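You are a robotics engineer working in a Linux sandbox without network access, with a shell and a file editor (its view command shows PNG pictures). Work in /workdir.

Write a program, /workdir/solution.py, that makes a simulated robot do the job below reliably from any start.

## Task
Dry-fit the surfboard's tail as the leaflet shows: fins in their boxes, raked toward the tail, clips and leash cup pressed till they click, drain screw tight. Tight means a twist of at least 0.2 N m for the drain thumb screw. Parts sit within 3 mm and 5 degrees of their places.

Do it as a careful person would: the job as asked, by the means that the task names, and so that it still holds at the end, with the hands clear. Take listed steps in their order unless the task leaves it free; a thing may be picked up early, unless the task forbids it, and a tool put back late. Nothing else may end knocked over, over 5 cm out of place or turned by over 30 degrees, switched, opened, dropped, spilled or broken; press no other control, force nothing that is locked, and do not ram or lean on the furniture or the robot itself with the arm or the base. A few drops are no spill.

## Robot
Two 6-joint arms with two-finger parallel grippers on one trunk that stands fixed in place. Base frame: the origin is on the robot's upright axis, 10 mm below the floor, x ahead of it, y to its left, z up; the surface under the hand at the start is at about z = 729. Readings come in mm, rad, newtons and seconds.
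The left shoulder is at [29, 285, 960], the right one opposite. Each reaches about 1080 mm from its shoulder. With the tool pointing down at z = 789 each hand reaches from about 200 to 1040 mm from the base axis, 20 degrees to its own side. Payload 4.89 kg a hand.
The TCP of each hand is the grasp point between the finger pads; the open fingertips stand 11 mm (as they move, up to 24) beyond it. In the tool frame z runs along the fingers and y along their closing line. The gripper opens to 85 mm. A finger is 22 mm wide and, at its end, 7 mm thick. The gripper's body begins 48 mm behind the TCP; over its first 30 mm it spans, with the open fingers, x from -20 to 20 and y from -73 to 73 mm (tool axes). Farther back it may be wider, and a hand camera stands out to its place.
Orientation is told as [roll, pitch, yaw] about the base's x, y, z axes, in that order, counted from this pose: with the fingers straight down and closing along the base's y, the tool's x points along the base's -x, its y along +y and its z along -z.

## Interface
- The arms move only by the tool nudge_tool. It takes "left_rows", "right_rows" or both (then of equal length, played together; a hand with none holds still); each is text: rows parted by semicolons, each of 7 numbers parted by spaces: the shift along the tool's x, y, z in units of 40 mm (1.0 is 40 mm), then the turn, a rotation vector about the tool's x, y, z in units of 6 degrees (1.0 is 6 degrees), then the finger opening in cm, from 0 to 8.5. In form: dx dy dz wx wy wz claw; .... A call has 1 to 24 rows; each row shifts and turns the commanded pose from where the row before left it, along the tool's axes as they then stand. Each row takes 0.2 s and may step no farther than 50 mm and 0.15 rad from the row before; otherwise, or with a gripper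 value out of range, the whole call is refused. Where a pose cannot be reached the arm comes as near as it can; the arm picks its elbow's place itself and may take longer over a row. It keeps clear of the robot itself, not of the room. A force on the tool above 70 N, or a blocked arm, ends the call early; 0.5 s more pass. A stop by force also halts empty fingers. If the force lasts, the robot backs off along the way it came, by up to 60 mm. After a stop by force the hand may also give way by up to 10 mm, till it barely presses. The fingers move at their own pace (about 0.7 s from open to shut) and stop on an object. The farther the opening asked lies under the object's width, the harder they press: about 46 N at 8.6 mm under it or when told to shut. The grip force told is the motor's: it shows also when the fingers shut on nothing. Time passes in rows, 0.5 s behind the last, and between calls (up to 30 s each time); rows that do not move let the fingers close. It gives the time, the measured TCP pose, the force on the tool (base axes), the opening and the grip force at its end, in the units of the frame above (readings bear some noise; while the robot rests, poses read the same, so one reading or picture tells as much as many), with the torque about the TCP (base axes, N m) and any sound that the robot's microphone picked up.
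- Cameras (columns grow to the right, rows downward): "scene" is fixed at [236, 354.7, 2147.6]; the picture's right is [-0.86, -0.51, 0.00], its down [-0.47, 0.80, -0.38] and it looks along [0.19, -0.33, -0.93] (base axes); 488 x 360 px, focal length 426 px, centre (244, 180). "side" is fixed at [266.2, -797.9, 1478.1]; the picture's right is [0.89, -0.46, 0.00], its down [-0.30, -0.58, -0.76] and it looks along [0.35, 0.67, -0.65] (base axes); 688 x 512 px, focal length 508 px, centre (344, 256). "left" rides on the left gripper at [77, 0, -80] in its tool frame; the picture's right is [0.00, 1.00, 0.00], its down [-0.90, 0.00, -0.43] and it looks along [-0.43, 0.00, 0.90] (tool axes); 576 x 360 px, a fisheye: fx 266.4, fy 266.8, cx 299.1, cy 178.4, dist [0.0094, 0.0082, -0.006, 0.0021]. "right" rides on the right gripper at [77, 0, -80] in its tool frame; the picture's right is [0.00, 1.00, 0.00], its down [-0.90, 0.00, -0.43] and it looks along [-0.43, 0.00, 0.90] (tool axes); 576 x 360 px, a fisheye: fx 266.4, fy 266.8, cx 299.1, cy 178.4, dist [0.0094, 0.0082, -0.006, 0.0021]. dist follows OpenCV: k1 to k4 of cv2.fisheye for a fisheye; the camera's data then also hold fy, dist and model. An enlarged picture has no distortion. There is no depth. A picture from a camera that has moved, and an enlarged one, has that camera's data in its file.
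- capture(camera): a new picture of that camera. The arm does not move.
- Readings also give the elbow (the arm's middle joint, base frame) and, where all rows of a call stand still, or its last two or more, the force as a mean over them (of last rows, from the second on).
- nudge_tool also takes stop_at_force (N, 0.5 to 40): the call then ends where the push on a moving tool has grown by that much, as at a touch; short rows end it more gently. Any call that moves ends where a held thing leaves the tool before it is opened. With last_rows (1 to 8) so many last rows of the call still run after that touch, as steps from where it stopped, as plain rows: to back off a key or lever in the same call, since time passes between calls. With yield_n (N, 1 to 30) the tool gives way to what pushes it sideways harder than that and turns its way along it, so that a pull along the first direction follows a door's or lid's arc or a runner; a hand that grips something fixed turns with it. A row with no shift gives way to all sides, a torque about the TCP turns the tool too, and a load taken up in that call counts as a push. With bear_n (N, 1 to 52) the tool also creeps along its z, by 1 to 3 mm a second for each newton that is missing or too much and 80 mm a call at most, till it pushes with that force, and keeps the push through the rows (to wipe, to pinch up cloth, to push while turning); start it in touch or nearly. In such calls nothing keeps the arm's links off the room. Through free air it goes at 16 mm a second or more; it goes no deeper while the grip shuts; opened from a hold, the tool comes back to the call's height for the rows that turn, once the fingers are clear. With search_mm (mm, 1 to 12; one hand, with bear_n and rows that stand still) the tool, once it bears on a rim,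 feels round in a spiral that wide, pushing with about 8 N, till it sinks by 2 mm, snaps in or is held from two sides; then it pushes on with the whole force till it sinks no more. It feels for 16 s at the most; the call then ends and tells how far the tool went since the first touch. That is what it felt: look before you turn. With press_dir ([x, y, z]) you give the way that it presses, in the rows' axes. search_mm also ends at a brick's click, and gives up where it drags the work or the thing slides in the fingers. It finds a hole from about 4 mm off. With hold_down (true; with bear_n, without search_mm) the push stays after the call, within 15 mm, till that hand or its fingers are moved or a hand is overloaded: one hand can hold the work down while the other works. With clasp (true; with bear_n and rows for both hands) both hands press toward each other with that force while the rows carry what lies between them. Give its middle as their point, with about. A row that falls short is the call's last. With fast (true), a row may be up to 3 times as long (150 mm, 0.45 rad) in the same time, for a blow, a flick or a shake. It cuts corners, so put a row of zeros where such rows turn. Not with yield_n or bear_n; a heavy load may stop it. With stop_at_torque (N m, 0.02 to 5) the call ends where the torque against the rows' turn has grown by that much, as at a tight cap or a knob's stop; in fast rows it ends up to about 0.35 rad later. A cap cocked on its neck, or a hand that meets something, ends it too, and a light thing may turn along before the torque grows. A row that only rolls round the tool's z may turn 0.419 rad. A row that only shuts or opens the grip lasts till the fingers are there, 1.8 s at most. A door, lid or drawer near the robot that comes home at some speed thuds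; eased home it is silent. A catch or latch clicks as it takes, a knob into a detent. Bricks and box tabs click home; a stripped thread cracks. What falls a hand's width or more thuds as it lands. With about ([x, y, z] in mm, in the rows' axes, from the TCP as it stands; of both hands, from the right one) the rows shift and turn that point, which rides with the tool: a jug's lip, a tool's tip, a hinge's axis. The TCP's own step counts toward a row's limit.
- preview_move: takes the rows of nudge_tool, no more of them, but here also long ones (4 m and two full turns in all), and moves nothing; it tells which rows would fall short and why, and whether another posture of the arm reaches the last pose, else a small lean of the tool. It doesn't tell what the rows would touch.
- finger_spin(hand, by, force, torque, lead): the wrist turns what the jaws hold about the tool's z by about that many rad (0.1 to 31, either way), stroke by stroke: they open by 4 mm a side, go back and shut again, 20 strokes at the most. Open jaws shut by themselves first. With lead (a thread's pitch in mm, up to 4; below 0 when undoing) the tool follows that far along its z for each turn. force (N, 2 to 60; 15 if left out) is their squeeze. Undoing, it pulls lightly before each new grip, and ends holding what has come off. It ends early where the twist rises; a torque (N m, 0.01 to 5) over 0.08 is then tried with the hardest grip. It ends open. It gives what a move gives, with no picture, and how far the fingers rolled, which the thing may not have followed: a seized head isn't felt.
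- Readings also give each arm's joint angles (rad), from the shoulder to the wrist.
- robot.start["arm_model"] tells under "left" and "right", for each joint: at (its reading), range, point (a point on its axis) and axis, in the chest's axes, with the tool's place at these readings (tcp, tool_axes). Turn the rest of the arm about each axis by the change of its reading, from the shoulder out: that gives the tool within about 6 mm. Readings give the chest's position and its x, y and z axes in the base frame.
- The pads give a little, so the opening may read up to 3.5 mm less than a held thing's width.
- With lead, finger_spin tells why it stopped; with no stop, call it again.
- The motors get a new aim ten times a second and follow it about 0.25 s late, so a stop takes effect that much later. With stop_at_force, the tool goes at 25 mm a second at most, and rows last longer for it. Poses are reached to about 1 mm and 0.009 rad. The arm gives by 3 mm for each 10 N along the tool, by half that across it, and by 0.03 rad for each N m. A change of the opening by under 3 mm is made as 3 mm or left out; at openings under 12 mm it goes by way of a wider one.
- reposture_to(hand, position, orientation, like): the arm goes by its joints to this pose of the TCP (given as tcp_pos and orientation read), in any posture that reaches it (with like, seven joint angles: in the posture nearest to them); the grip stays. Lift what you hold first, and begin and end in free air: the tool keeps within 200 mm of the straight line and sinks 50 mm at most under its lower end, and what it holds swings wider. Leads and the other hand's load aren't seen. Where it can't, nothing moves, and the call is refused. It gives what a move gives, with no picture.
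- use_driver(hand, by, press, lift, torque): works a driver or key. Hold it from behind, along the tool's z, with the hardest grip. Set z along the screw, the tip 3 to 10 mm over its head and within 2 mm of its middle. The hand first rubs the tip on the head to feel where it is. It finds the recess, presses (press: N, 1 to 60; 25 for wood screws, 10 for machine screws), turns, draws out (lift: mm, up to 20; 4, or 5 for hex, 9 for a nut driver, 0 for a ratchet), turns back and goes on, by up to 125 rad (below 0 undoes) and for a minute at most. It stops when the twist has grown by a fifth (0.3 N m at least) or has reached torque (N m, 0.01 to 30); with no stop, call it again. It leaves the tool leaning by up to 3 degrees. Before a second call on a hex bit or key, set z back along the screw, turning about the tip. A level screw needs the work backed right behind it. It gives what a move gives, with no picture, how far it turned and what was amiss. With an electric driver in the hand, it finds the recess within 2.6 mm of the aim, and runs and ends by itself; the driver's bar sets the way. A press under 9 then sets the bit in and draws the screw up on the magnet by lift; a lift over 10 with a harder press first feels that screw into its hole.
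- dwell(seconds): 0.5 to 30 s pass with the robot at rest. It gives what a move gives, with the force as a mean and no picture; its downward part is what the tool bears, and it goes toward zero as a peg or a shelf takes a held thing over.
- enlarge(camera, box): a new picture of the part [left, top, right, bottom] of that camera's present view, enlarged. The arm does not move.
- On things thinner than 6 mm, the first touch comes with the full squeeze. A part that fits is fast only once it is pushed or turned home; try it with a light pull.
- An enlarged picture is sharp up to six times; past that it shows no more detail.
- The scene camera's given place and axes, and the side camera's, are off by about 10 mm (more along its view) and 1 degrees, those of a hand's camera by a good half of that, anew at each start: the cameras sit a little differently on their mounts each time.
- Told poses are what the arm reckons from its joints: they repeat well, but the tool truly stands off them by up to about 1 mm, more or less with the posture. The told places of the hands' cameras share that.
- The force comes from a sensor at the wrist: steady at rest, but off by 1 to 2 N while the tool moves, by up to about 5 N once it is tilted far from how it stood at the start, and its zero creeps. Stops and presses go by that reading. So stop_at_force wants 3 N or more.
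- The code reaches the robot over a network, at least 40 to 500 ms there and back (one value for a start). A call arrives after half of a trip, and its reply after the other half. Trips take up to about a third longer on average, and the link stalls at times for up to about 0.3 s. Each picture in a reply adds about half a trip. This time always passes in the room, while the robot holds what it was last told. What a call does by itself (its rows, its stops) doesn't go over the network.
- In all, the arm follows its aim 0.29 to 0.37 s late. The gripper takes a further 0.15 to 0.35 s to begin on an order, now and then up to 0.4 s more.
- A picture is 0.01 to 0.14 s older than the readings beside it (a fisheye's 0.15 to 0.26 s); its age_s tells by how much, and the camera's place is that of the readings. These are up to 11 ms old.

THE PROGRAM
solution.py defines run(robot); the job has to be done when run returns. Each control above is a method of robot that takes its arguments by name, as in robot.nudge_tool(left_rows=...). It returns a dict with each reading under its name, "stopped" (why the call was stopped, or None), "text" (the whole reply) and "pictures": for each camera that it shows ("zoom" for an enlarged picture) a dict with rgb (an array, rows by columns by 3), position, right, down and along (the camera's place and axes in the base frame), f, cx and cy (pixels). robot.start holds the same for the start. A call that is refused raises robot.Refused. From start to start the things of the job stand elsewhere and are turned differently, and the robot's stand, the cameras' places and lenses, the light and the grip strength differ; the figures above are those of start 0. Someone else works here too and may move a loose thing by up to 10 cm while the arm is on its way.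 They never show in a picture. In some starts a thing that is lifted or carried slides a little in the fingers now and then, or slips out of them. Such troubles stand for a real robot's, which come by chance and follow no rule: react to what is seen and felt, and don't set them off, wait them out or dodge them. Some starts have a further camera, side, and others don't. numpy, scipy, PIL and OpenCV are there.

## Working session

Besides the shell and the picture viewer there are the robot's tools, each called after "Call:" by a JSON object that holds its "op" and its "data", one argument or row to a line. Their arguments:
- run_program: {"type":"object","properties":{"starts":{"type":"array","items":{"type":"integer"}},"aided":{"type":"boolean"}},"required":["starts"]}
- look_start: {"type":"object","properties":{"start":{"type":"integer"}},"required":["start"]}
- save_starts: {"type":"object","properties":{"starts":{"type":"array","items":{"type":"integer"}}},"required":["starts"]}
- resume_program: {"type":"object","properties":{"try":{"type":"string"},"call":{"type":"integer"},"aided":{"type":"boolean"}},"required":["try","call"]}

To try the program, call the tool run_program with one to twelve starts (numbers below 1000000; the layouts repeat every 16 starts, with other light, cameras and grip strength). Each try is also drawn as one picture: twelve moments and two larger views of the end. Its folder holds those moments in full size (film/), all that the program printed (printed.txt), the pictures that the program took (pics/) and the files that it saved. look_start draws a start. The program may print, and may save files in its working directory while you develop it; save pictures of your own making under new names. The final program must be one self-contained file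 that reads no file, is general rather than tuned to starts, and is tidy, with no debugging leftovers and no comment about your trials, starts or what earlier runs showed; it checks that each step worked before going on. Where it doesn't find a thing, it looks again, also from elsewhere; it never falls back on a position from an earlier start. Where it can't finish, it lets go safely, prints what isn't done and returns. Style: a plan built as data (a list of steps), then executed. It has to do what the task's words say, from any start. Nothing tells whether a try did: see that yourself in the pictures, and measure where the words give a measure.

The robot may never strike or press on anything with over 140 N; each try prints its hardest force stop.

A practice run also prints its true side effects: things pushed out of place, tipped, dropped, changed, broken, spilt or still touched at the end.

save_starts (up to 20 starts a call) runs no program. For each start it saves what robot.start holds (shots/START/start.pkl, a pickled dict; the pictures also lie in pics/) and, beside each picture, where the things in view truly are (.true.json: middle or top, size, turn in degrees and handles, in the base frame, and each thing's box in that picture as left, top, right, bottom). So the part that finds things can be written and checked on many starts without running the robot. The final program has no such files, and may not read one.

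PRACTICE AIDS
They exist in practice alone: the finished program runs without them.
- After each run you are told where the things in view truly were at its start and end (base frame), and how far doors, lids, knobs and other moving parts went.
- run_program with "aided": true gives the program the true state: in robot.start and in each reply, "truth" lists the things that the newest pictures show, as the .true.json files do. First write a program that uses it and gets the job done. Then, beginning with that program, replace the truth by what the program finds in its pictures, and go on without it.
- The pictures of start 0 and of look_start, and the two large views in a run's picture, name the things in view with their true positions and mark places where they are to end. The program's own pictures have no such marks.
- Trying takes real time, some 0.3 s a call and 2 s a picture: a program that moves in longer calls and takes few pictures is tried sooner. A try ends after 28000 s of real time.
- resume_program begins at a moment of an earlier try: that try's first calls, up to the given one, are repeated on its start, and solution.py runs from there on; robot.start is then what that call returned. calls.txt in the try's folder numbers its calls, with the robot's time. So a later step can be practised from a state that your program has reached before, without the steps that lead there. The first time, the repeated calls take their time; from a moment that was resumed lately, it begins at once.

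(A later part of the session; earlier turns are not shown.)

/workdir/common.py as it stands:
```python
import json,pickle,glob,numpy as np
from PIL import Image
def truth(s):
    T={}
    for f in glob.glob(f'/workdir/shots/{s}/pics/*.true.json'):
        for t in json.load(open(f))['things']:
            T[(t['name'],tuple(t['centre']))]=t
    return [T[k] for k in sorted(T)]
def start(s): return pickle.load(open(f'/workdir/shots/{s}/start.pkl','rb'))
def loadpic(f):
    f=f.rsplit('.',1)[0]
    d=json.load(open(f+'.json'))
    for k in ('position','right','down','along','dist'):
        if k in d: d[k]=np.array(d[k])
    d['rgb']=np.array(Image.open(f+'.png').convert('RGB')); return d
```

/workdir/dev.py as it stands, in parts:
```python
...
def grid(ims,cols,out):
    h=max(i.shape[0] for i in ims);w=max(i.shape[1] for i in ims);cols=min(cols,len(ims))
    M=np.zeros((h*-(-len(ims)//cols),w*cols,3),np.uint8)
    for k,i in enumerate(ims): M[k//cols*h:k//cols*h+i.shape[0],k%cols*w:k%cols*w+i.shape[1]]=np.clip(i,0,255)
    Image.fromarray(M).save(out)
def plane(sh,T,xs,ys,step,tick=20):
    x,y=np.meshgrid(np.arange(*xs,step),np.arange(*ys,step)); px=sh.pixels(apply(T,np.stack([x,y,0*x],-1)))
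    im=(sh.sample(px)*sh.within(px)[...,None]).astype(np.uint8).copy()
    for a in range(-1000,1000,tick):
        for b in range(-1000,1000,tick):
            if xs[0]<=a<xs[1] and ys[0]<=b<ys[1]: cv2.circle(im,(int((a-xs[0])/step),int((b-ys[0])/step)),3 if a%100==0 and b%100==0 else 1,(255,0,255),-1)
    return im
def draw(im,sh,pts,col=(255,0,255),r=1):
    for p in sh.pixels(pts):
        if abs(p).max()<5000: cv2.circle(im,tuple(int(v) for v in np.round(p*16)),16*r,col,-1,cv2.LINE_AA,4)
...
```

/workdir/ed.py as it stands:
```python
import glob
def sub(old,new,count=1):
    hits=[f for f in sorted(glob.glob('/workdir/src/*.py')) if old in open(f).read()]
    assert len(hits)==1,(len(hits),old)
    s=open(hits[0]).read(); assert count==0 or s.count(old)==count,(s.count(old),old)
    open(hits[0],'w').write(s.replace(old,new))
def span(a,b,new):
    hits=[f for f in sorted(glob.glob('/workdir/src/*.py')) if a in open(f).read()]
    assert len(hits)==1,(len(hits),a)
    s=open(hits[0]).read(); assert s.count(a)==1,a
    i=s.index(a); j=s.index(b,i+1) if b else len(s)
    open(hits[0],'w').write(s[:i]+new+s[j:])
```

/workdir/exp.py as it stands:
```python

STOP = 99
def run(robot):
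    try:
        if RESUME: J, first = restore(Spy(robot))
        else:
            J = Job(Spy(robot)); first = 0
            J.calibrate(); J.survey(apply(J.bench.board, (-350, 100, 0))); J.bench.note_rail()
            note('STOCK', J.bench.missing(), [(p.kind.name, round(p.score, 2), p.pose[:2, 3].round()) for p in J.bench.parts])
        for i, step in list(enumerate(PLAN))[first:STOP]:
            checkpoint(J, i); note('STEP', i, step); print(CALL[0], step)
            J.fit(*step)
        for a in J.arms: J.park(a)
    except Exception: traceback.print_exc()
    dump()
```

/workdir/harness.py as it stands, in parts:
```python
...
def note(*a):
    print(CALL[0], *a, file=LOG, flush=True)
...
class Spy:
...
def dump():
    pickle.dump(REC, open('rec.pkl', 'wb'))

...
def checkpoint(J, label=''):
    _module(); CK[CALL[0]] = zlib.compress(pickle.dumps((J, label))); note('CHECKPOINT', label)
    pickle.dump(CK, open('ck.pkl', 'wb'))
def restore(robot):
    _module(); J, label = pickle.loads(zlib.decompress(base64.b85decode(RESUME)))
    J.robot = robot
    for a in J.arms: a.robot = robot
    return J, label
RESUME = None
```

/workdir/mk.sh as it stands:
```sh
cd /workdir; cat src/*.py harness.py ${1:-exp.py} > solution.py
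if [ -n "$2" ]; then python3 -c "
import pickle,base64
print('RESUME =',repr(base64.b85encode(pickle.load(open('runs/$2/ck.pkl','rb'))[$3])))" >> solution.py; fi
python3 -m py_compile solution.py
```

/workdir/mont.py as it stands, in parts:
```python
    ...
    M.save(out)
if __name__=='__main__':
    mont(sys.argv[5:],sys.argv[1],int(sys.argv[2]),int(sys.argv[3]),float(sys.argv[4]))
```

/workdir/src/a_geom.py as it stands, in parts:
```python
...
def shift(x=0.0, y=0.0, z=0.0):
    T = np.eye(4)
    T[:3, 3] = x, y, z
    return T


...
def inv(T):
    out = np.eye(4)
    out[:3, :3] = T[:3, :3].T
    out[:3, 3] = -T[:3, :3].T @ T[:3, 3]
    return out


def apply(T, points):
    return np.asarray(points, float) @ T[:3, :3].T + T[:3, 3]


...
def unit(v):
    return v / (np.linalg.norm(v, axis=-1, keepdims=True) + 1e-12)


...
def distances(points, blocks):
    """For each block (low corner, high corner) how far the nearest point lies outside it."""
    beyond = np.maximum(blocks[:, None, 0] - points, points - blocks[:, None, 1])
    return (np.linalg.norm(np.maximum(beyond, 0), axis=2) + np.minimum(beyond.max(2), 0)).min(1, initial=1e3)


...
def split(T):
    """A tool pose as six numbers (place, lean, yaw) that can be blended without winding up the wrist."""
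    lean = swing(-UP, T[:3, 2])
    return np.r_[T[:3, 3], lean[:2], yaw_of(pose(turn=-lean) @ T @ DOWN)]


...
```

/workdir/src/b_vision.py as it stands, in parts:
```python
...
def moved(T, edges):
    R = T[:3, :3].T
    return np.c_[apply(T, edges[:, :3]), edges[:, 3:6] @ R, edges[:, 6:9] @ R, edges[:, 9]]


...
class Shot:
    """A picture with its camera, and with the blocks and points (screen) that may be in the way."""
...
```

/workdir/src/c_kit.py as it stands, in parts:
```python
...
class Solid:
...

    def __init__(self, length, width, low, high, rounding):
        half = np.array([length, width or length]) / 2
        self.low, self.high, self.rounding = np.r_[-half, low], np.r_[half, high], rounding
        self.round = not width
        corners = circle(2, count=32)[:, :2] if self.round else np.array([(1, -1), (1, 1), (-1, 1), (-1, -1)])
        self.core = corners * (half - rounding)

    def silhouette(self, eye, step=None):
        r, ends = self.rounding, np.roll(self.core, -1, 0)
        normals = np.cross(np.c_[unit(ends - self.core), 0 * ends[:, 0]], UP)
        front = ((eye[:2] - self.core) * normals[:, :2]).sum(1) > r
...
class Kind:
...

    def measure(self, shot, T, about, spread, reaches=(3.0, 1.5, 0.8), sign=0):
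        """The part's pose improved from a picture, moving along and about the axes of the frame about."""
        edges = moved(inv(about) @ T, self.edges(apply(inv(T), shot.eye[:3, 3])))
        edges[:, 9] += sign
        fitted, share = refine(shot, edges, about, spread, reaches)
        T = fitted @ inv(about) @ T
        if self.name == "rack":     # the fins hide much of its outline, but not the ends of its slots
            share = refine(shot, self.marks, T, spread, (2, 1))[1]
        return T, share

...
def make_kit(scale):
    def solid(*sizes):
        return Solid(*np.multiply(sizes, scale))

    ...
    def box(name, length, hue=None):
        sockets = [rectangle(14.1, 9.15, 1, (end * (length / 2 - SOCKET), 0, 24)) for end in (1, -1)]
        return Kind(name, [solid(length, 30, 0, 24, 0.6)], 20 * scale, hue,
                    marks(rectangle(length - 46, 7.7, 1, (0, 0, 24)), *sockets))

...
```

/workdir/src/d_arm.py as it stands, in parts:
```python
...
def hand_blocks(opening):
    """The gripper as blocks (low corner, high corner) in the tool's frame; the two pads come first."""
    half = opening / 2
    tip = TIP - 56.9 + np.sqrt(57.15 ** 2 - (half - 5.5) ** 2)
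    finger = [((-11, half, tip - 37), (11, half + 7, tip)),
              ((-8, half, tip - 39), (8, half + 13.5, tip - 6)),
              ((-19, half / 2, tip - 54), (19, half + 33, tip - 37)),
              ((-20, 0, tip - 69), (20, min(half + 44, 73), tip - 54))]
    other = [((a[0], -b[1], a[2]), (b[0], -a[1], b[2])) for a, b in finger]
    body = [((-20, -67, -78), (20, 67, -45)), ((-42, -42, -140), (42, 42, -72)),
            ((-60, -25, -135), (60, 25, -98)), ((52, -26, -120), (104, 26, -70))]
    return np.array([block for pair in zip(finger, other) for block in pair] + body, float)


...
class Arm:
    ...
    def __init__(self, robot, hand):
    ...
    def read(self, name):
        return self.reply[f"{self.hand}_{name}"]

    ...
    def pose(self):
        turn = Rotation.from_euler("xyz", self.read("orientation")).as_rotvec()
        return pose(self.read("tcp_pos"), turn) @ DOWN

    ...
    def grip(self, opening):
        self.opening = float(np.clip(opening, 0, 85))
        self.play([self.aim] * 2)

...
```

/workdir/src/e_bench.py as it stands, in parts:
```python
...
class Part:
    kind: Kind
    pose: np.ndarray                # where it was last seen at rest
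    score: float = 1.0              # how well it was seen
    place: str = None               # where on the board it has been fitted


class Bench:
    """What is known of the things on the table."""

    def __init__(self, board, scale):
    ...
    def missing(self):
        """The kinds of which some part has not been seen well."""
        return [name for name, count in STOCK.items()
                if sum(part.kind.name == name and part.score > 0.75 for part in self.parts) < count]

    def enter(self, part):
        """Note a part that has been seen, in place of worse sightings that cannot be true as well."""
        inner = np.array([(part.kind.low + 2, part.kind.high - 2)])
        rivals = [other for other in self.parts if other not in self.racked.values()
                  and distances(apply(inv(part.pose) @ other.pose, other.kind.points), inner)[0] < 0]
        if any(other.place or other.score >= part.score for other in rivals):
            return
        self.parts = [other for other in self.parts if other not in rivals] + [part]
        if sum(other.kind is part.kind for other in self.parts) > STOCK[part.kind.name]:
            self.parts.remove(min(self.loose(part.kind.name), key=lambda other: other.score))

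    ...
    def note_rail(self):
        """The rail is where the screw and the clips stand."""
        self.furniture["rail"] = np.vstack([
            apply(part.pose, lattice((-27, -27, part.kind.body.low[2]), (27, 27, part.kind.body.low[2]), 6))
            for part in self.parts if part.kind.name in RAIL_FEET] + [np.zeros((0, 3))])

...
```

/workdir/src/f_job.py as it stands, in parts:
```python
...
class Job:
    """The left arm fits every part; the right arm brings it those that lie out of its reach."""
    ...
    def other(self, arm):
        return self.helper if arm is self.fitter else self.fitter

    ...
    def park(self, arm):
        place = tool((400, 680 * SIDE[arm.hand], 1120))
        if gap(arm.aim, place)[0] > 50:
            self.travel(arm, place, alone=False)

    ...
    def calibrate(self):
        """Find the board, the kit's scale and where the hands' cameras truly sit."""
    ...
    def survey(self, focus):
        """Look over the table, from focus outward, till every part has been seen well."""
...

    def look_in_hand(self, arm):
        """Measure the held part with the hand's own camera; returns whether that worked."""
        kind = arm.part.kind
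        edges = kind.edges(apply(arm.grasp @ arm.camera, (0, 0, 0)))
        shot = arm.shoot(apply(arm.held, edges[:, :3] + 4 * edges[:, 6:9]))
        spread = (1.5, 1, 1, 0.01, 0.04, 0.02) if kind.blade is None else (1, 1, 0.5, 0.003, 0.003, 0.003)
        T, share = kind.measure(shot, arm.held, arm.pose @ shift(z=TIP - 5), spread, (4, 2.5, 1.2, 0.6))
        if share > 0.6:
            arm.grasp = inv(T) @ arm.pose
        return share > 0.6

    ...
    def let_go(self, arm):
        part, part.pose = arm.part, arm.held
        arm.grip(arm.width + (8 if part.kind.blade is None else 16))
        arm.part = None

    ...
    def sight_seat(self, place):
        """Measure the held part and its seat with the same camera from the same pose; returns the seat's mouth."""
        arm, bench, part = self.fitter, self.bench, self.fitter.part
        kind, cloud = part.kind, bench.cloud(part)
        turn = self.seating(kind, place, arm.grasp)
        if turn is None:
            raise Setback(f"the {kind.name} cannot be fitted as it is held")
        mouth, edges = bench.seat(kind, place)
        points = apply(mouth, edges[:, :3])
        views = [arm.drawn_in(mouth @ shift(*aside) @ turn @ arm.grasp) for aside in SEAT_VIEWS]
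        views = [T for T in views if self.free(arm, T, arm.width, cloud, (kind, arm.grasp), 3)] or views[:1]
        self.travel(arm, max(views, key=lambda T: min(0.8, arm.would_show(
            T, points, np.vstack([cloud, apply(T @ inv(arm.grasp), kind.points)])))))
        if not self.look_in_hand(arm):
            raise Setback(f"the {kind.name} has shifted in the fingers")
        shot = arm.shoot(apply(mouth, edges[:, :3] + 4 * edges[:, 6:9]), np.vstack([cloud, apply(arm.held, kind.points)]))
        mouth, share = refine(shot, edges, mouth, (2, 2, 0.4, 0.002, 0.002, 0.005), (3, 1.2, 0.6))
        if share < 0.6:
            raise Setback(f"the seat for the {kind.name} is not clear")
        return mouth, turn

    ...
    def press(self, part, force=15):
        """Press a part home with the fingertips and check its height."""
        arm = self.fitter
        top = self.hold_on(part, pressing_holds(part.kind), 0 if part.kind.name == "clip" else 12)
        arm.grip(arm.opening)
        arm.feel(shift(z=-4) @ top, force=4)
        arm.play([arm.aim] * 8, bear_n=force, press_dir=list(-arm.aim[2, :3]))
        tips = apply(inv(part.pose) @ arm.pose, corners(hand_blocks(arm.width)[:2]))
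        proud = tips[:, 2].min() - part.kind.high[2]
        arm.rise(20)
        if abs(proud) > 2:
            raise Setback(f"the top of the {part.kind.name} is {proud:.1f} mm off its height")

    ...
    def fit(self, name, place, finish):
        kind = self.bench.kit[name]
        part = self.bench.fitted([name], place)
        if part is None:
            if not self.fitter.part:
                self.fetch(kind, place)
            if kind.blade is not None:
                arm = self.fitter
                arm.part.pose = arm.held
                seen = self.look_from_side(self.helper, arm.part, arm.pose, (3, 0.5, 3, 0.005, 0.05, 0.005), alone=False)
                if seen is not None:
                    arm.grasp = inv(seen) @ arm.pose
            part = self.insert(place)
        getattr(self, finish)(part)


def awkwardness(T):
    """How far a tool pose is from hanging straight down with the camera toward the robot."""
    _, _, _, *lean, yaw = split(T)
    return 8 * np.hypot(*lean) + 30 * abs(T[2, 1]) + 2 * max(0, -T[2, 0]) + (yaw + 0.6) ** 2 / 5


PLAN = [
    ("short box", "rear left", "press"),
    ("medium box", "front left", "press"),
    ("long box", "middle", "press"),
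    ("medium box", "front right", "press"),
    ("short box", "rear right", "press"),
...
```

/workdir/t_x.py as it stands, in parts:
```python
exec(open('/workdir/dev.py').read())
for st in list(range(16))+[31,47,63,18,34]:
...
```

Call:
{"op": "run_program", "data": {
  "starts": [0]
}}

```text
start 0: the program ran to its end; ended at 229 s after 113 calls; force stops 0; side effects: none; picture: runs/016_start0/film.png
truly, at the start (base frame, mm): long fin box middle [717.0, -176.0, 742.0], turned -99.0 degrees; keel fin middle [767.0, -476.0, 829.0], turned 71.0 degrees; short fin box middle [582.0, -120.0, 742.0], turned -104.0 degrees; small side fin middle [563.0, -405.0, 799.0], turned 71.0 degrees; short fin box middle [836.0, -208.0, 742.0], turned -103.0 degrees; small side fin middle [614.0, -423.0, 799.0], turned 71.0 degrees; medium fin box middle [777.0, -218.0, 742.0], turned -95.0 degrees; large side fin middle [665.0, -442.0, 809.0], turned 71.0 degrees; medium fin box middle [652.0, -201.0, 742.0], turned -106.0 degrees; large side fin middle [716.0, -460.0, 809.0], turned 71.0 degrees; drain collar middle [534.0, -110.0, 742.0], turned -125.0 degrees; lock clip middle [412.0, -450.0, 752.0], turned -99.0 degrees; lock clip middle [421.0, -399.0, 752.0], turned -99.0 degrees; lock clip middle [429.0, -347.0, 752.0], turned -99.0 degrees; lock clip middle [437.0, -296.0, 752.0], turned -99.0 degrees; lock clip middle [445.0, -244.0, 752.0], turned -99.0 degrees
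truly, at the end (base frame, mm): long fin box middle [728.0, 116.0, 804.0], turned -101.0 degrees; keel fin middle [767.0, -476.0, 829.0], turned 71.0 degrees; short fin box middle [613.0, 124.0, 804.0], turned -101.0 degrees; small side fin middle [563.0, -405.0, 799.0], turned 71.0 degrees; short fin box middle [836.0, -208.0, 742.0], turned -103.0 degrees; small side fin middle [614.0, -423.0, 799.0], turned 71.0 degrees; medium fin box middle [777.0, -218.0, 742.0], turned -95.0 degrees; large side fin middle [665.0, -442.0, 809.0], turned 71.0 degrees; medium fin box middle [588.0, 293.0, 804.0], turned -101.0 degrees; large side fin middle [716.0, -460.0, 809.0], turned 71.0 degrees; drain collar middle [534.0, -110.0, 742.0], turned -125.0 degrees; lock clip middle [412.0, -450.0, 752.0], turned -99.0 degrees; lock clip middle [421.0, -399.0, 752.0], turned -99.0 degrees; lock clip middle [429.0, -347.0, 752.0], turned -99.0 degrees; lock clip middle [437.0, -296.0, 752.0], turned -99.0 degrees; lock clip middle [445.0, -244.0, 752.0], turned -99.0 degrees
32 ('short box', 'rear left', 'press')
60 ('medium box', 'front left', 'press')
87 ('long box', 'middle', 'press')
111 ('medium box', 'front right', 'press')
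Traceback (most recent call last):
  File "solution.py", line 1388, in run
    J.fit(*step)
    ~~~~~^^^^^^^
  File "solution.py", line 1290, in fit
    self.fetch(kind, place)
    ~~~~~~~~~~^^^^^^^^^^^^^
  File "solution.py", line 1164, in fetch
    return self.pick(self.fitter, part, min(usable, key=lambda grasp: awkwardness(part.pose @ grasp)))
           ~~~~~~~~~^^^^^^^^^^^^^^^^^^^^^^^^^^^^^^^^^^^^^^^^^^^^^^^^^^^^^^^^^^^^^^^^^^^^^^^^^^^^^^^^^^
  File "solution.py", line 1074, in pick
    self.look_at(arm, part)
    ~~~~~~~~~~~~^^^^^^^^^^^
  File "solution.py", line 1018, in look_at
    raise Setback(f"the {kind.name} is not where it was")
<run_path>.Setback: the medium box is not where it was
```

```bash
cd /workdir && cat > show.py <<'E'
exec(open('/workdir/dev.py').read())
import sys,re
def zooms(run):
    fs=sorted(glob.glob(f'/workdir/runs/{run}/pics/*_zoom.png'),key=lambda f:int(f.split('/')[-1].split('_')[0]))
    calls=[int(re.match(r'\s*(\d+)',l).group(1)) for l in open(f'/workdir/runs/{run}/calls.txt') if 'enlarge' in l]
    calls=calls[len(calls)-len(fs):] if len(fs)<len(calls) else calls
    return dict(zip(calls,fs))
def shot_of(run,r,Z=None):
    sh=Shot(loadpic((Z or zooms(run))[r['call']]),np.eye(4)); sh.eye=r['eye']; return sh
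def picture(run,c,size=480,last=1):
    R=pickle.load(open(f'/workdir/runs/{run}/rec.pkl','rb')); Z=zooms(run)
    im=loadpic(Z[c])['rgb'].copy(); txt=f'{run} {c}'
    for r in [r for r in R if r['call']==c][-last:]:
        sh=shot_of(run,r,Z); e=r['edges'][r['vis'],:3]
        if len(e):
            draw(im,sh,apply(r['guess'],e),(0,255,255)); draw(im,sh,apply(r['T'],e),(255,0,255))
        txt+=' q%.2f'%r['q']
    im=cv2.resize(im,(size,size),interpolation=cv2.INTER_AREA); cv2.putText(im,txt[:40],(3,14),0,.5,(255,0,255)); return im
if __name__=='__main__':
    ims=[]
    for a in sys.argv[1:]:
        if '_' in a: run=a
        else: ims.append(picture(run,int(a)))
    grid(ims,3,'/workdir/v/m.png')
E
head -5 runs/016_start0/calls.txt; ls runs/016_start0/pics | wc -l; ls runs/016_start0/pics | tail -8; grep -v "   \. nudge" runs/016_start0/log.txt | cut -c1-900; sed -n '/^32 STEP/,/^60 STEP/p' runs/016_start0/log.txt | cut -c1-150; python3 show.py 016_start0 113
```

```text
1 3.1 s nudge_tool
2 4.9 s nudge_tool
3 5.1 s enlarge
4 9.9 s nudge_tool
5 10.0 s enlarge
60
123_zoom.json
123_zoom.png
124_zoom.json
124_zoom.png
129_zoom.json
129_zoom.png
141_zoom.json
141_zoom.png
32 STOCK [] [('medium box', np.float64(0.99), array([ 654., -201.])), ('collar', np.float64(0.95), array([ 536., -110.])), ('screw', np.float64(0.95), array([ 455., -187.])), ('clip', np.float64(1.0), array([ 445., -244.])), ('clip', np.float64(1.0), array([ 437., -296.])), ('clip', np.float64(1.0), array([ 429., -347.])), ('clip', np.float64(1.0), array([ 420., -399.])), ('short box', np.float64(1.0), array([ 584., -120.])), ('medium box', np.float64(1.0), array([ 653., -201.])), ('cup', np.float64(0.82), array([516.,  -2.])), ('rack', np.float64(0.78), array([ 675., -413.])), ('clip', np.float64(1.0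), array([ 412., -450.])), ('small fin', 1.0, array([ 572., -377.])), ('small fin', 1.0, array([ 624., -395.])), ('large fin', 1.0, array([ 675., -413.])), ('large fin', 1.0, array([ 726., -431.])), ('keel', 1.0, array([ 777., -449.])), ('short box', np.float64(0.9), array([ 836., -209.])), 
32 CHECKPOINT 0
32 STEP 0 ('short box', 'rear left', 'press')
36   fit look_at 1.00 [-1.51 0.50 -0.23 | -1 -0 1]
42   fit look_in_hand 0.71 [-0.82 0.03 -0.61 | -1 -7 4]
43   fit sight_seat 1.00 [-0.52 0.33 0.20 | -0 -0 -1]
52   fit look_in_hand 1.00 [-0.99 0.04 -0.59 | -0 -45 -4]
60 CHECKPOINT 1
60 STEP 1 ('medium box', 'front left', 'press')
63   fit look_at 0.76 [-1.44 -0.13 -0.94 | -0 -0 1]
70   fit look_in_hand 0.68 [0.48 -0.40 -1.09 | 1 -4 0]
71   fit sight_seat 1.00 [-1.53 1.03 0.22 | -0 -0 0]
79   fit look_in_hand 0.76 [0.29 0.00 -0.64 | 2 -7 -1]
87 CHECKPOINT 2
87 STEP 2 ('long box', 'middle', 'press')
90   fit look_at 1.00 [-1.24 0.67 -0.03 | -3 -0 2]
97   fit look_in_hand 1.00 [-0.14 -0.37 -0.27 | -1 2 7]
98   fit sight_seat 1.00 [-0.14 0.61 0.21 | -0 -0 -0]
103   fit look_in_hand 1.00 [-0.66 0.35 -0.12 | -0 -3 -2]
111 CHECKPOINT 3
111 STEP 3 ('medium box', 'front right', 'press')
113   fit look_at 0.00 [0.00 0.00 0.00 | 0 0 0]
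32 STEP 0 ('short box', 'rear left', 'press')
33    . nudge r t=95  [ 399.9 -679.8 1120.4] F [-0.3  0.2 -0.1] w 85.1  
34    . nudge l t=101  [575.4 -84.9 840. ] F [0.4 0.1 0.9] w 39.1  
35    . nudge l t=103  [ 583.9 -119.3  827.2] F [ 0.7 -0.1  0.1] w 39.1  
36   fit look_at 1.00 [-1.51 0.50 -0.23 | -1 -0 1]
37    . nudge l t=104  [ 582.8 -119.1  787.3] F [ 1.2 -0.1  0.5] w 39.1  
38    . nudge l t=107 {'stop_at_force': 6.0} [ 582.5 -118.9  766.8] F [0.9 0.5 0.2] w 39.1  
39    . nudge l t=109  [ 582.5 -118.9  766.8] F [0.6 0.4 0.2] w 31.2  
40    . nudge l t=110  [ 582.5 -118.8  781.7] F [ 0.7 -0.2 -0.4] w 31.2  
41    . nudge l t=114  [565.5 134.3 874.3] F [ 0.2 -0.1 -0.4] w 31.2  
42   fit look_in_hand 0.71 [-0.82 0.03 -0.61 | -1 -7 4]
43   fit sight_seat 1.00 [-0.52 0.33 0.20 | -0 -0 -1]
44    . nudge l t=116  [612.2 124.5 868.3] F [0.7 0.  0.2] w 31.2  
45    . nudge l t=117  [612.4 124.5 853.3] F [ 0.6  0.1 -0.6] w 31.2  
46    . nudge l t=118  [611.7 124.5 853.5] F [0.4 0.  0.3] w 31.2  
47    . nudge l t=119  [611.8 123.7 853.6] F [ 0.4 -0.5 -0.1] w 31.2  
48    . nudge l t=120  [612.1 123.9 853.3] F [ 0.9  0.1 -0.2] w 31.2  
49    . nudge l t=122  [611.9 124.6 853.4] F [ 1.   0.  -0.6] w 31.2  
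50    . nudge l t=123  [611.9 124.  853.1] F [ 0.5  0.2 -1.1] w 31.2  
51    . nudge l t=125 {'stop_at_force': 10} [612.2 124.2 837. ] F [ 0.5 -0.4 -0.3] w 31.2  
52   fit look_in_hand 1.00 [-0.99 0.04 -0.59 | -0 -45 -4]
53    . nudge l t=127  [612.3 124.2 837. ] F [ 0.6 -0.4  0.5] w 39.1  
54    . nudge l t=128  [611.8 124.3 861.7] F [ 0.1  0.1 -0.1] w 39.1  
55    . nudge l t=131  [612.6 123.6 865. ] F [0.2 0.  0.3] w 12.2  
56    . nudge l t=132  [612.6 123.6 865. ] F [0.  0.  0.3] w 12.2  
57    . nudge l t=135 {'stop_at_force': 4} [612.6 123.8 840.4] F [ 0.5 -0.4  0.8] w 12.2 stopped in row 10 (left hand): the force on the tool changed 
58    . nudge l t=137 {'bear_n': 15, 'press_dir': [np.float64(-0.008999878500492074), np.float64(8.673617379884035e-19), np.float64(0.9999595002733742
59    . nudge l t=139  [612.4 124.1 854.3] F [ 0.8 -0.2 -0.2] w 12.2  
60    . nudge l t=140  [612.3 124.3 860.1] F [ 0.4 -0.7 -0.1] w 12.2  
60 CHECKPOINT 1
60 STEP 1 ('medium box', 'front left', 'press')
```

View /workdir/v/m.png

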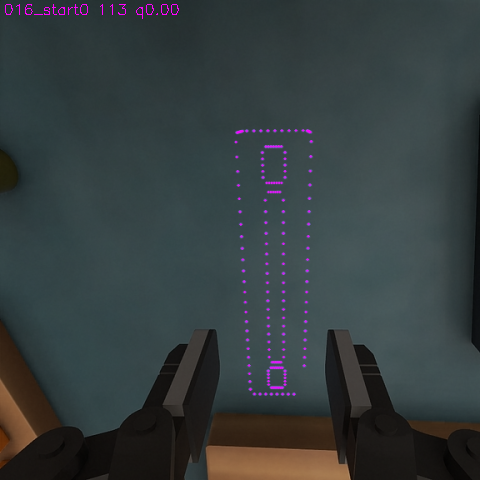

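```bash
cd /workdir && python3 - <<'E'
from ed import *
span("        inner = np.array([(part.kind.low + 2","        if any(other.place",'''        rivals = [other for other in self.parts if other not in self.racked.values() and part.overlaps(other)]
''')
sub('''it has been fitted
''','''it has been fitted

    def overlaps(self, other):
        points = apply(inv(self.pose) @ other.pose, np.vstack([other.kind.points, other.kind.middle]))
        return distances(points, np.array([(self.kind.low + 2, self.kind.high - 2)]))[0] < 0
''')
E
python3 show.py 016_start0 42 43 52 63 70 79
```

```text
(no output)
```

View /workdir/v/m.png

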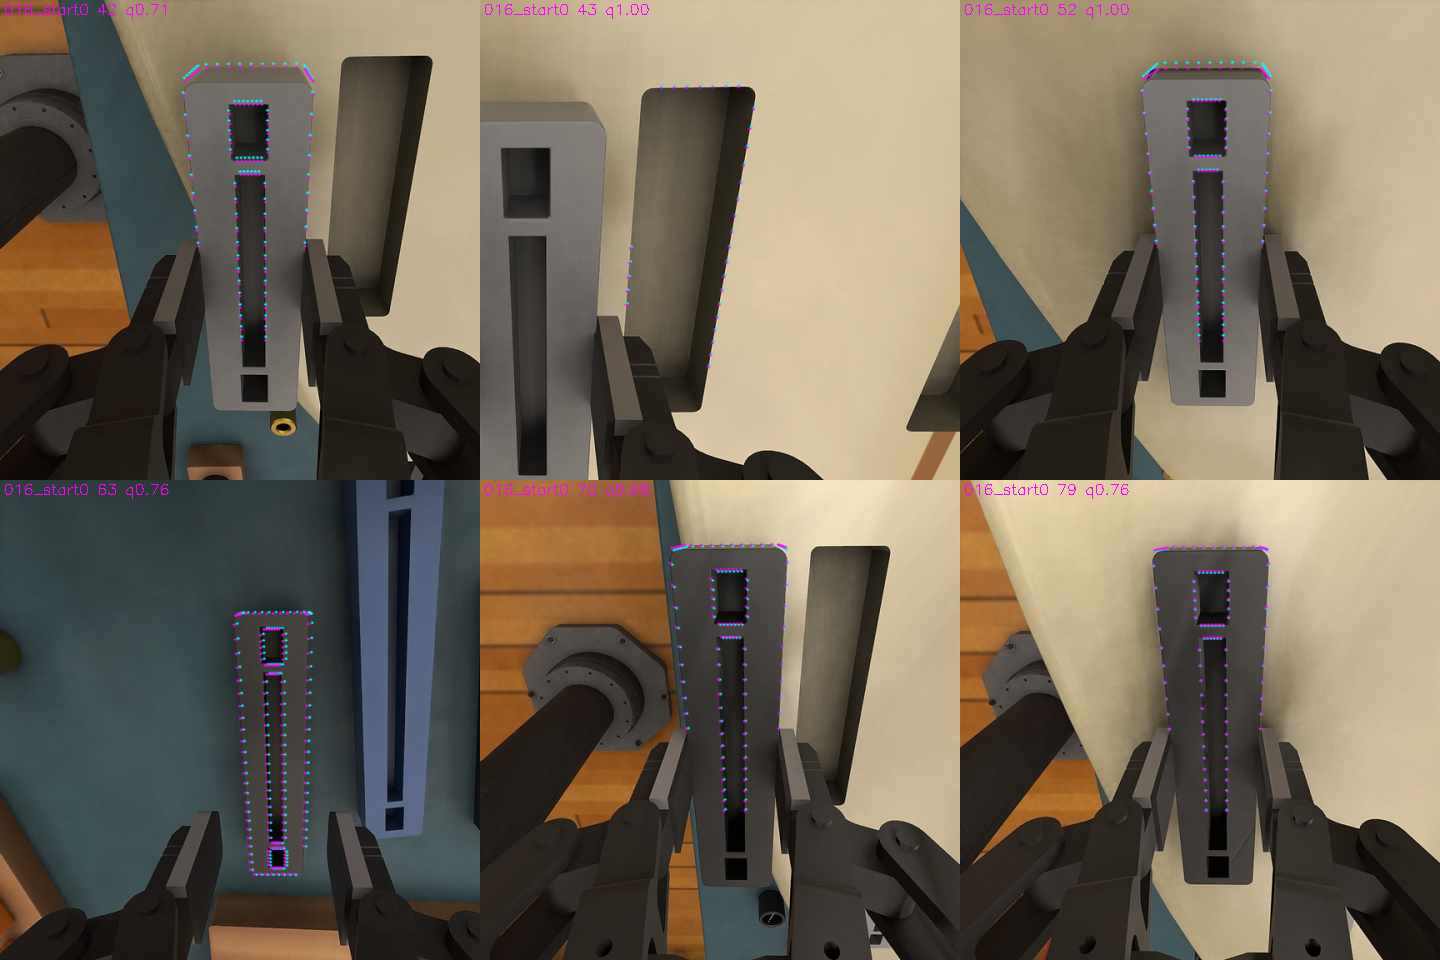

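```bash
cd /workdir && python3 - <<'E'
from ed import *
sub("def __init__(self, length, width, low, high, rounding):","def __init__(self, length, width, low, high, rounding, chamfer=0):")
sub('''        self.core = corners * (half - rounding)
''','''        self.core = corners * (half - rounding)
        if chamfer:
            self.core = np.hstack([self.core + chamfer * unit(np.roll(self.core, way, 0) - self.core)
                                   for way in (1, -1)]).reshape(-1, 2)
''')
sub("solid(length, 30, 0, 24, 0.6)","solid(length, 30, 0, 24, 0.6, 1.4)")
sub("((-20, 0, tip - 69)","((-20, 6, tip - 69)")
sub("reaches=(3.0, 1.5, 0.8), sign=0):","reaches=(3.0, 1.5, 0.8), sign=0, sunk=-1.0):")
sub('''        edges = moved(inv(about) @ T, self.edges(apply(inv(T), shot.eye[:3, 3])))
''','''        edges = self.edges(apply(inv(T), shot.eye[:3, 3]))
        edges = moved(inv(about) @ T, edges[edges[:, 2] > sunk])
''')
sub("def look_in_hand(self, arm):","def look_in_hand(self, arm, sunk=-1.0):")
sub("spread, (4, 2.5, 1.2, 0.6))","spread, (4, 2.5, 1.2, 0.6), sunk=sunk)")
sub('''            self.look_in_hand(arm)
            sunk''','''            if kind.blade is None:
                self.look_in_hand(arm, depth)
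            sunk''')
sub("press_dir=list(-arm.aim[2, :3])","press_dir=(-arm.aim[2, :3]).tolist()")
E
sed -i "s/(p.kind.name, round(p.score, 2), p.pose\[:2, 3\].round())/'%s %.2f %.0f %.0f' % (p.kind.name, p.score, *p.pose[:2, 3])/" exp.py
sh mk.sh
```

```text
(no output)
```

Call:
{"op": "run_program", "data": {
  "starts": [0]
}}

```text
start 0: the program ran to its end; ended at 358 s after 177 calls; force stops 0; side effects: none; picture: runs/017_start0/film.png
truly, at the start (base frame, mm): long fin box middle [717.0, -176.0, 742.0], turned -99.0 degrees; keel fin middle [767.0, -476.0, 829.0], turned 71.0 degrees; short fin box middle [582.0, -120.0, 742.0], turned -104.0 degrees; small side fin middle [563.0, -405.0, 799.0], turned 71.0 degrees; short fin box middle [836.0, -208.0, 742.0], turned -103.0 degrees; small side fin middle [614.0, -423.0, 799.0], turned 71.0 degrees; medium fin box middle [777.0, -218.0, 742.0], turned -95.0 degrees; large side fin middle [665.0, -442.0, 809.0], turned 71.0 degrees; medium fin box middle [652.0, -201.0, 742.0], turned -106.0 degrees; large side fin middle [716.0, -460.0, 809.0], turned 71.0 degrees; drain collar middle [534.0, -110.0, 742.0], turned -125.0 degrees; lock clip middle [412.0, -450.0, 752.0], turned -99.0 degrees; lock clip middle [421.0, -399.0, 752.0], turned -99.0 degrees; lock clip middle [429.0, -347.0, 752.0], turned -99.0 degrees; lock clip middle [437.0, -296.0, 752.0], turned -99.0 degrees; lock clip middle [445.0, -244.0, 752.0], turned -99.0 degrees
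truly, at the end (base frame, mm): long fin box middle [728.0, 116.0, 804.0], turned -101.0 degrees; keel fin middle [767.0, -476.0, 829.0], turned 71.0 degrees; short fin box middle [613.0, 123.0, 804.0], turned -101.0 degrees; small side fin middle [563.0, -405.0, 799.0], turned 71.0 degrees; short fin box middle [567.0, -229.0, 742.0], turned -103.0 degrees; small side fin middle [614.0, -423.0, 799.0], turned 71.0 degrees; medium fin box middle [925.0, 226.0, 804.0], turned 79.0 degrees; large side fin middle [665.0, -442.0, 809.0], turned 71.0 degrees; medium fin box middle [588.0, 293.0, 804.0], turned -101.0 degrees; large side fin middle [716.0, -460.0, 809.0], turned 71.0 degrees; drain collar middle [534.0, -110.0, 742.0], turned -125.0 degrees; lock clip middle [412.0, -450.0, 752.0], turned -99.0 degrees; lock clip middle [421.0, -399.0, 752.0], turned -99.0 degrees; lock clip middle [429.0, -347.0, 752.0], turned -99.0 degrees; lock clip middle [437.0, -296.0, 752.0], turned -99.0 degrees; lock clip middle [445.0, -244.0, 752.0], turned -99.0 degrees
36 ('short box', 'rear left', 'press')
66 ('medium box', 'front left', 'press')
97 ('long box', 'middle', 'press')
130 ('medium box', 'front right', 'press')
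159 ('short box', 'rear right', 'press')
Traceback (most recent call last):
  File "solution.py", line 1395, in run
    J.fit(*step)
    ~~~~~^^^^^^^
  File "solution.py", line 1297, in fit
    self.fetch(kind, place)
    ~~~~~~~~~~^^^^^^^^^^^^^
  File "solution.py", line 1170, in fetch
    return self.pick(self.fitter, part, min(usable, key=lambda grasp: awkwardness(part.pose @ grasp)))
           ~~~~~~~~~^^^^^^^^^^^^^^^^^^^^^^^^^^^^^^^^^^^^^^^^^^^^^^^^^^^^^^^^^^^^^^^^^^^^^^^^^^^^^^^^^^
  File "solution.py", line 1080, in pick
    self.look_at(arm, part)
    ~~~~~~~~~~~~^^^^^^^^^^^
  File "solution.py", line 1024, in look_at
    raise Setback(f"the {kind.name} is not where it was")
<run_path>.Setback: the short box is not where it was
```

```bash
cd /workdir && grep STOCK runs/017_start0/log.txt; sed -n '/^159 STEP/,$p' runs/017_start0/log.txt | cut -c1-170; python3 show.py 017_start0 177
```

```text
36 STOCK [] ['medium box 0.88 779 -219', 'collar 0.94 535 -110', 'clip 1.00 445 -244', 'clip 1.00 437 -296', 'clip 1.00 428 -348', 'clip 1.00 420 -399', 'screw 1.00 454 -188', 'short box 0.99 584 -120', 'cup 0.96 516 -2', 'rack 0.78 675 -413', 'clip 1.00 412 -450', 'small fin 1.00 572 -377', 'small fin 1.00 624 -395', 'large fin 1.00 675 -413', 'large fin 1.00 726 -431', 'keel 1.00 777 -449', 'short box 0.95 837 -209', 'medium box 1.00 653 -201', 'long box 1.00 717 -176']
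159 STEP 4 ('short box', 'rear right', 'press')
160    . nudge l t=318  [ 401.1  681.4 1119.6] F [ 1.2 -0.4  0. ] w 12.5  
161    . nudge l t=320  [ 400.1  680.  1120.2] F [ 1.4 -0.1  0.2] w 12.5  
162    . nudge r t=326  [ 838.7 -210.8  826.1] F [-0.3 -0.5  0.2] w 39.9  
163    . nudge r t=327  [ 837.2 -208.1  828.3] F [0.  0.  0.2] w 39.9  
164   fit look_at 0.94 [-0.42 -0.16 0.06 | -2 0 0]
165    . nudge r t=328  [ 836.9 -208.4  787.8] F [-0.3  0.2  0.2] w 39.9  
166    . nudge r t=331 {'stop_at_force': 6.0} [ 836.8 -208.6  767.9] F [ 0.2 -0.2  0.2] w 39.9  
167    . nudge r t=332  [ 836.7 -208.6  768. ] F [-0.5 -0.1  1.4] w 31.2  
168    . nudge r t=334  [ 836.5 -208.3  782.4] F [ 0.2  0.2 -0.4] w 31.2  
169    . nudge r t=337  [ 640.  -159.7  788.3] F [ 0.3 -0.2 -0.5] w 31.2  
170    . nudge r t=340 {'stop_at_force': 4} [ 640.1 -159.7  768.5] F [-0.7  0.1  0.8] w 31.2 stopped in row 8 (right hand): the force on the tool changed by as much as wa
171    . nudge r t=341  [ 640.2 -159.7  768.5] F [-0.3  0.3  0.7] w 39.1  
172    . nudge r t=343  [ 640.6 -159.6  798.3] F [-0.3  0.1  0.5] w 39.1  
173    . nudge r t=348  [ 399.5 -680.4 1118.2] F [-0.1  0.1  0.4] w 39.1  
174    . nudge r t=350  [ 400.7 -679.7 1120.4] F [-0.3  0.3  0.2] w 39.1  
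175    . nudge l t=356  [613.3 -58.9 864.8] F [0.5 0.1 0. ] w 39.1  
176    . nudge l t=358  [ 640.4 -159.3  828.8] F [ 1.   0.  -0.1] w 39.1  
177   fit look_at 0.01 [-5.10 1.18 0.03 | -0 -0 2]
```

View /workdir/v/m.png

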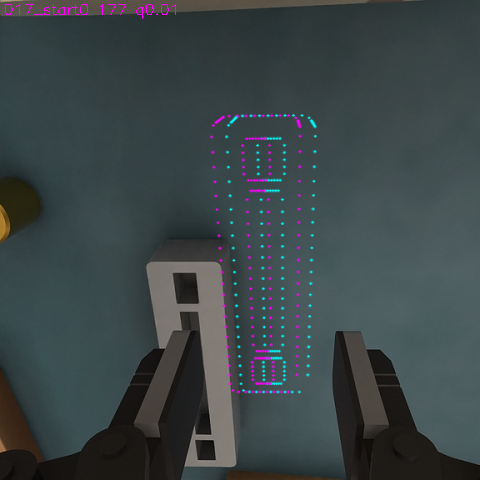

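```bash
cd /workdir && python3 - <<'E'
from ed import *
sub('''        getattr(self, finish)(part)
''','''        getattr(self, finish)(part)

    def recover(self):
        """After a setback: write off what has left the fingers, and get clear."""
        for arm in self.arms:
            if arm.part:
                arm.grip(0)
                if arm.width < 1:
                    arm.part.score = 0
                    self.let_go(arm)
''')
E
cat > exp.py <<'E'

STOP = 99
def run(robot):
    try:
        if RESUME: J, first = restore(Spy(robot))
        else:
            J = Job(Spy(robot)); first = 0
            J.calibrate(); J.survey(apply(J.bench.board, (-350, 100, 0))); J.bench.note_rail()
            note('STOCK', J.bench.scale, J.bench.missing(), ['%s %.2f %.0f %.0f' % (p.kind.name, p.score, *p.pose[:2, 3]) for p in J.bench.parts])
        for i, step in list(enumerate(PLAN))[first:STOP]:
            for k in range(3):
                checkpoint(J, i); note('STEP', i, step)
                try: J.fit(*step); break
                except Setback as e:
                    print(CALL[0], step, e); note('SETBACK', e)
                    if not any(w in str(e) for w in ('where it was', 'did not close')): raise
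                    J.recover()
            else: return dump()
        for a in J.arms: J.park(a)
    except Exception: traceback.print_exc(-3)
    dump()
E
sh mk.sh exp.py 017_start0 159
```

```text
(no output)
```

Call:
{"op": "resume_program", "data": {
  "try": "017_start0",
  "call": 159
}}

```text
start 0: the program ran to its end; ended at 502 s after 95 calls; force stops 0; side effects: tail leash is still touched; picture: runs/018_start0/film.png
truly, at the start (base frame, mm): long fin box middle [717.0, -176.0, 742.0], turned -99.0 degrees; keel fin middle [767.0, -476.0, 829.0], turned 71.0 degrees; short fin box middle [582.0, -120.0, 742.0], turned -104.0 degrees; small side fin middle [563.0, -405.0, 799.0], turned 71.0 degrees; short fin box middle [836.0, -208.0, 742.0], turned -103.0 degrees; small side fin middle [614.0, -423.0, 799.0], turned 71.0 degrees; medium fin box middle [777.0, -218.0, 742.0], turned -95.0 degrees; large side fin middle [665.0, -442.0, 809.0], turned 71.0 degrees; medium fin box middle [652.0, -201.0, 742.0], turned -106.0 degrees; large side fin middle [716.0, -460.0, 809.0], turned 71.0 degrees; drain collar middle [534.0, -110.0, 742.0], turned -125.0 degrees; lock clip middle [412.0, -450.0, 752.0], turned -99.0 degrees; lock clip middle [421.0, -399.0, 752.0], turned -99.0 degrees; lock clip middle [429.0, -347.0, 752.0], turned -99.0 degrees; lock clip middle [437.0, -296.0, 752.0], turned -99.0 degrees; lock clip middle [445.0, -244.0, 752.0], turned -99.0 degrees
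truly, at the end (base frame, mm): long fin box middle [728.0, 116.0, 804.0], turned -101.0 degrees; keel fin middle [767.0, -476.0, 829.0], turned 71.0 degrees; short fin box middle [613.0, 123.0, 804.0], turned -101.0 degrees; small side fin middle [563.0, -405.0, 799.0], turned 71.0 degrees; short fin box middle [837.0, 79.0, 804.0], turned -101.0 degrees; small side fin middle [614.0, -423.0, 799.0], turned 71.0 degrees; medium fin box middle [925.0, 226.0, 804.0], turned 79.0 degrees; large side fin middle [665.0, -442.0, 809.0], turned 71.0 degrees; medium fin box middle [588.0, 293.0, 804.0], turned -101.0 degrees; large side fin middle [716.0, -460.0, 809.0], turned 71.0 degrees; drain collar middle [764.0, 300.0, 804.0], turned -159.0 degrees; lock clip middle [412.0, -450.0, 752.0], turned -99.0 degrees; lock clip middle [421.0, -399.0, 752.0], turned -99.0 degrees; lock clip middle [429.0, -347.0, 752.0], turned -99.0 degrees; lock clip middle [437.0, -296.0, 752.0], turned -99.0 degrees; lock clip middle [445.0, -244.0, 752.0], turned -99.0 degrees
23 ('short box', 'rear right', 'press') the fingers did not close on the short box
25 ('short box', 'rear right', 'press') the short box is not where it was
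95 ('cup', 'leash', 'click') the cup has shifted in the fingers
Traceback (most recent call last):
  File "solution.py", line 1304, in fit
    part = self.insert(place)
  File "solution.py", line 1222, in insert
    mouth, turn = self.sight_seat(place)
                  ~~~~~~~~~~~~~~~^^^^^^^
  File "solution.py", line 1208, in sight_seat
    raise Setback(f"the {kind.name} has shifted in the fingers")
<run_path>.Setback: the cup has shifted in the fingers
```

```bash
cd /workdir && sed -n '16,30p' runs/018_start0/log.txt | cut -c1-150; tail -12 runs/018_start0/log.txt | cut -c1-150; head -3 runs/018_start0/calls.txt; tail -3 runs/018_start0/calls.txt; ls runs/018_start0/pics | grep png
```

```text
14    . nudge r t=348  [ 398.7 -680.  1119.4] F [0.2 0.3 0.3] w 39.1  
15    . nudge l t=355  [609.1 -60.1 863. ] F [ 1.1 -0.1  0.1] w 39.1  
16    . nudge l t=357  [ 640.9 -159.8  829.1] F [ 0.7 -0.6 -0.2] w 39.1  
17   fit look_at 0.84 [-0.54 1.24 -0.72 | 2 -1 3]
18    . nudge l t=358  [ 640.4 -159.1  788.7] F [1.3 0.3 0.4] w 39.1  
19    . nudge l t=360  [ 639.3 -158.2  787.5] F [ 0.9 -0.2  0.7] w 39.1  
20    . nudge l t=362 {'stop_at_force': 6.0} [ 639.6 -158.2  767. ] F [0.8 0.3 0.4] w 39.1  
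21    . nudge l t=364  [ 639.6 -158.2  767. ] F [0.8 0.1 0.4] w 0.0  
22    . nudge l t=366  [ 639.6 -158.2  767. ] F [0.7 0.1 0.4] w 39.9  
23    . nudge l t=367  [ 639.7 -158.2  787. ] F [0.9 0.  0.1] w 39.9  
23 SETBACK the fingers did not close on the short box
23 CHECKPOINT 4
23 STEP 4 ('short box', 'rear right', 'press')
24    . nudge l t=369  [ 639.2 -158.1  826.7] F [ 1.1 -0.2 -0.5] w 39.9  
25   fit look_at 0.00 [0.00 0.00 0.00 | 0 0 0]
86 CHECKPOINT 6
86 STEP 6 ('cup', 'leash', 'click')
87    . nudge l t=489  [516.8  -2.8 825.3] F [0.3 0.4 0.5] w 37.6  
88    . nudge l t=490  [516.5  -1.9 827.4] F [ 0.4 -0.1  0. ] w 37.6  
89   fit look_at 0.67 [-1.98 -0.10 -0.06 | -1 -2 -52]
90    . nudge l t=492  [514.6  -2.2 787.3] F [ 0.7 -0.4  0.7] w 37.6  
91    . nudge l t=494 {'stop_at_force': 6.0} [514.4  -2.3 767. ] F [ 0.8 -0.1  0.9] w 37.6  
92    . nudge l t=496  [514.4  -2.3 767.1] F [ 0.9 -0.1  1. ] w 28.5  
93    . nudge l t=498  [514.1  -2.3 781.5] F [ 0.8 -0.3 -0.1] w 28.5  
94    . nudge l t=502  [744.8 -41.2 874.6] F [ 0.  -0.2  0.2] w 28.5  
95   fit look_in_hand 0.55 [0.25 -0.14 -0.76 | 2 -15 4]
95 SETBACK the cup has shifted in the fingers
1 3.1 s nudge_tool
2 4.9 s nudge_tool
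3 5.1 s enlarge
252 497.7 s nudge_tool
253 501.6 s nudge_tool
254 501.7 s enlarge
198_zoom.png
212_zoom.png
221_zoom.png
225_zoom.png
231_zoom.png
239_zoom.png
240_zoom.png
250_zoom.png
262_zoom.png
269_zoom.png
270_zoom.png
278_zoom.png
290_zoom.png
296_zoom.png
```

```bash
cd /workdir && python3 - <<'E'
s=open('show.py').read()
s=s.replace('''    return dict(zip(calls,fs))''','''    last=max(int(l.split()[0]) for l in open(f'/workdir/runs/{run}/log.txt') if l[:1].isdigit())
    off=int(open(f'/workdir/runs/{run}/calls.txt').read().split('\\n')[-2].split()[0])-last
    return dict(zip([c-off for c in calls],fs))''')
open('show.py','w').write(s)
s=open('mk.sh').read()
s=s.replace("[$3])))\"","[$3])));print('CALL[0] = $3')\"")
open('mk.sh','w').write(s)
E
python3 show.py 018_start0 89 95
```

```text
(no output)
```

View /workdir/v/m.png

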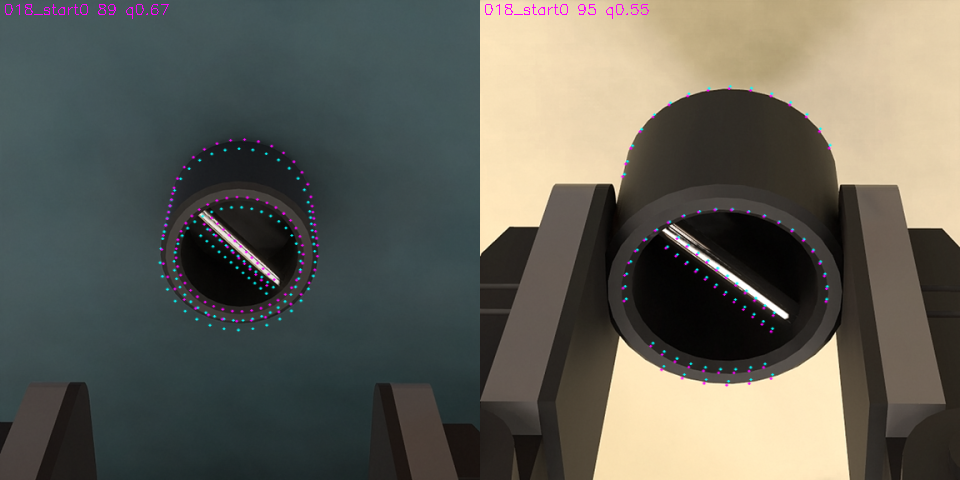

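```bash
cd /workdir && cat > t_x.py <<'E'
exec(open('/workdir/show.py').read().split("if __name__")[0])
run='018_start0'; R=pickle.load(open(f'runs/{run}/rec.pkl','rb')); ims=[]
for c in (89,95):
    r=[r for r in R if r['call']==c][-1]; sh=shot_of(run,r)
    ims.append(255*(sh.image/255)**.4)
    sh.image=255*(sh.image/255)**.4
    ims.append(plane(sh,r['T']@shift(z=24*1.04),(-18,18),(-18,18),.0625,5))
grid(ims,2,'v/m.png')
E
python3 t_x.py
```

```text
(no output)
```

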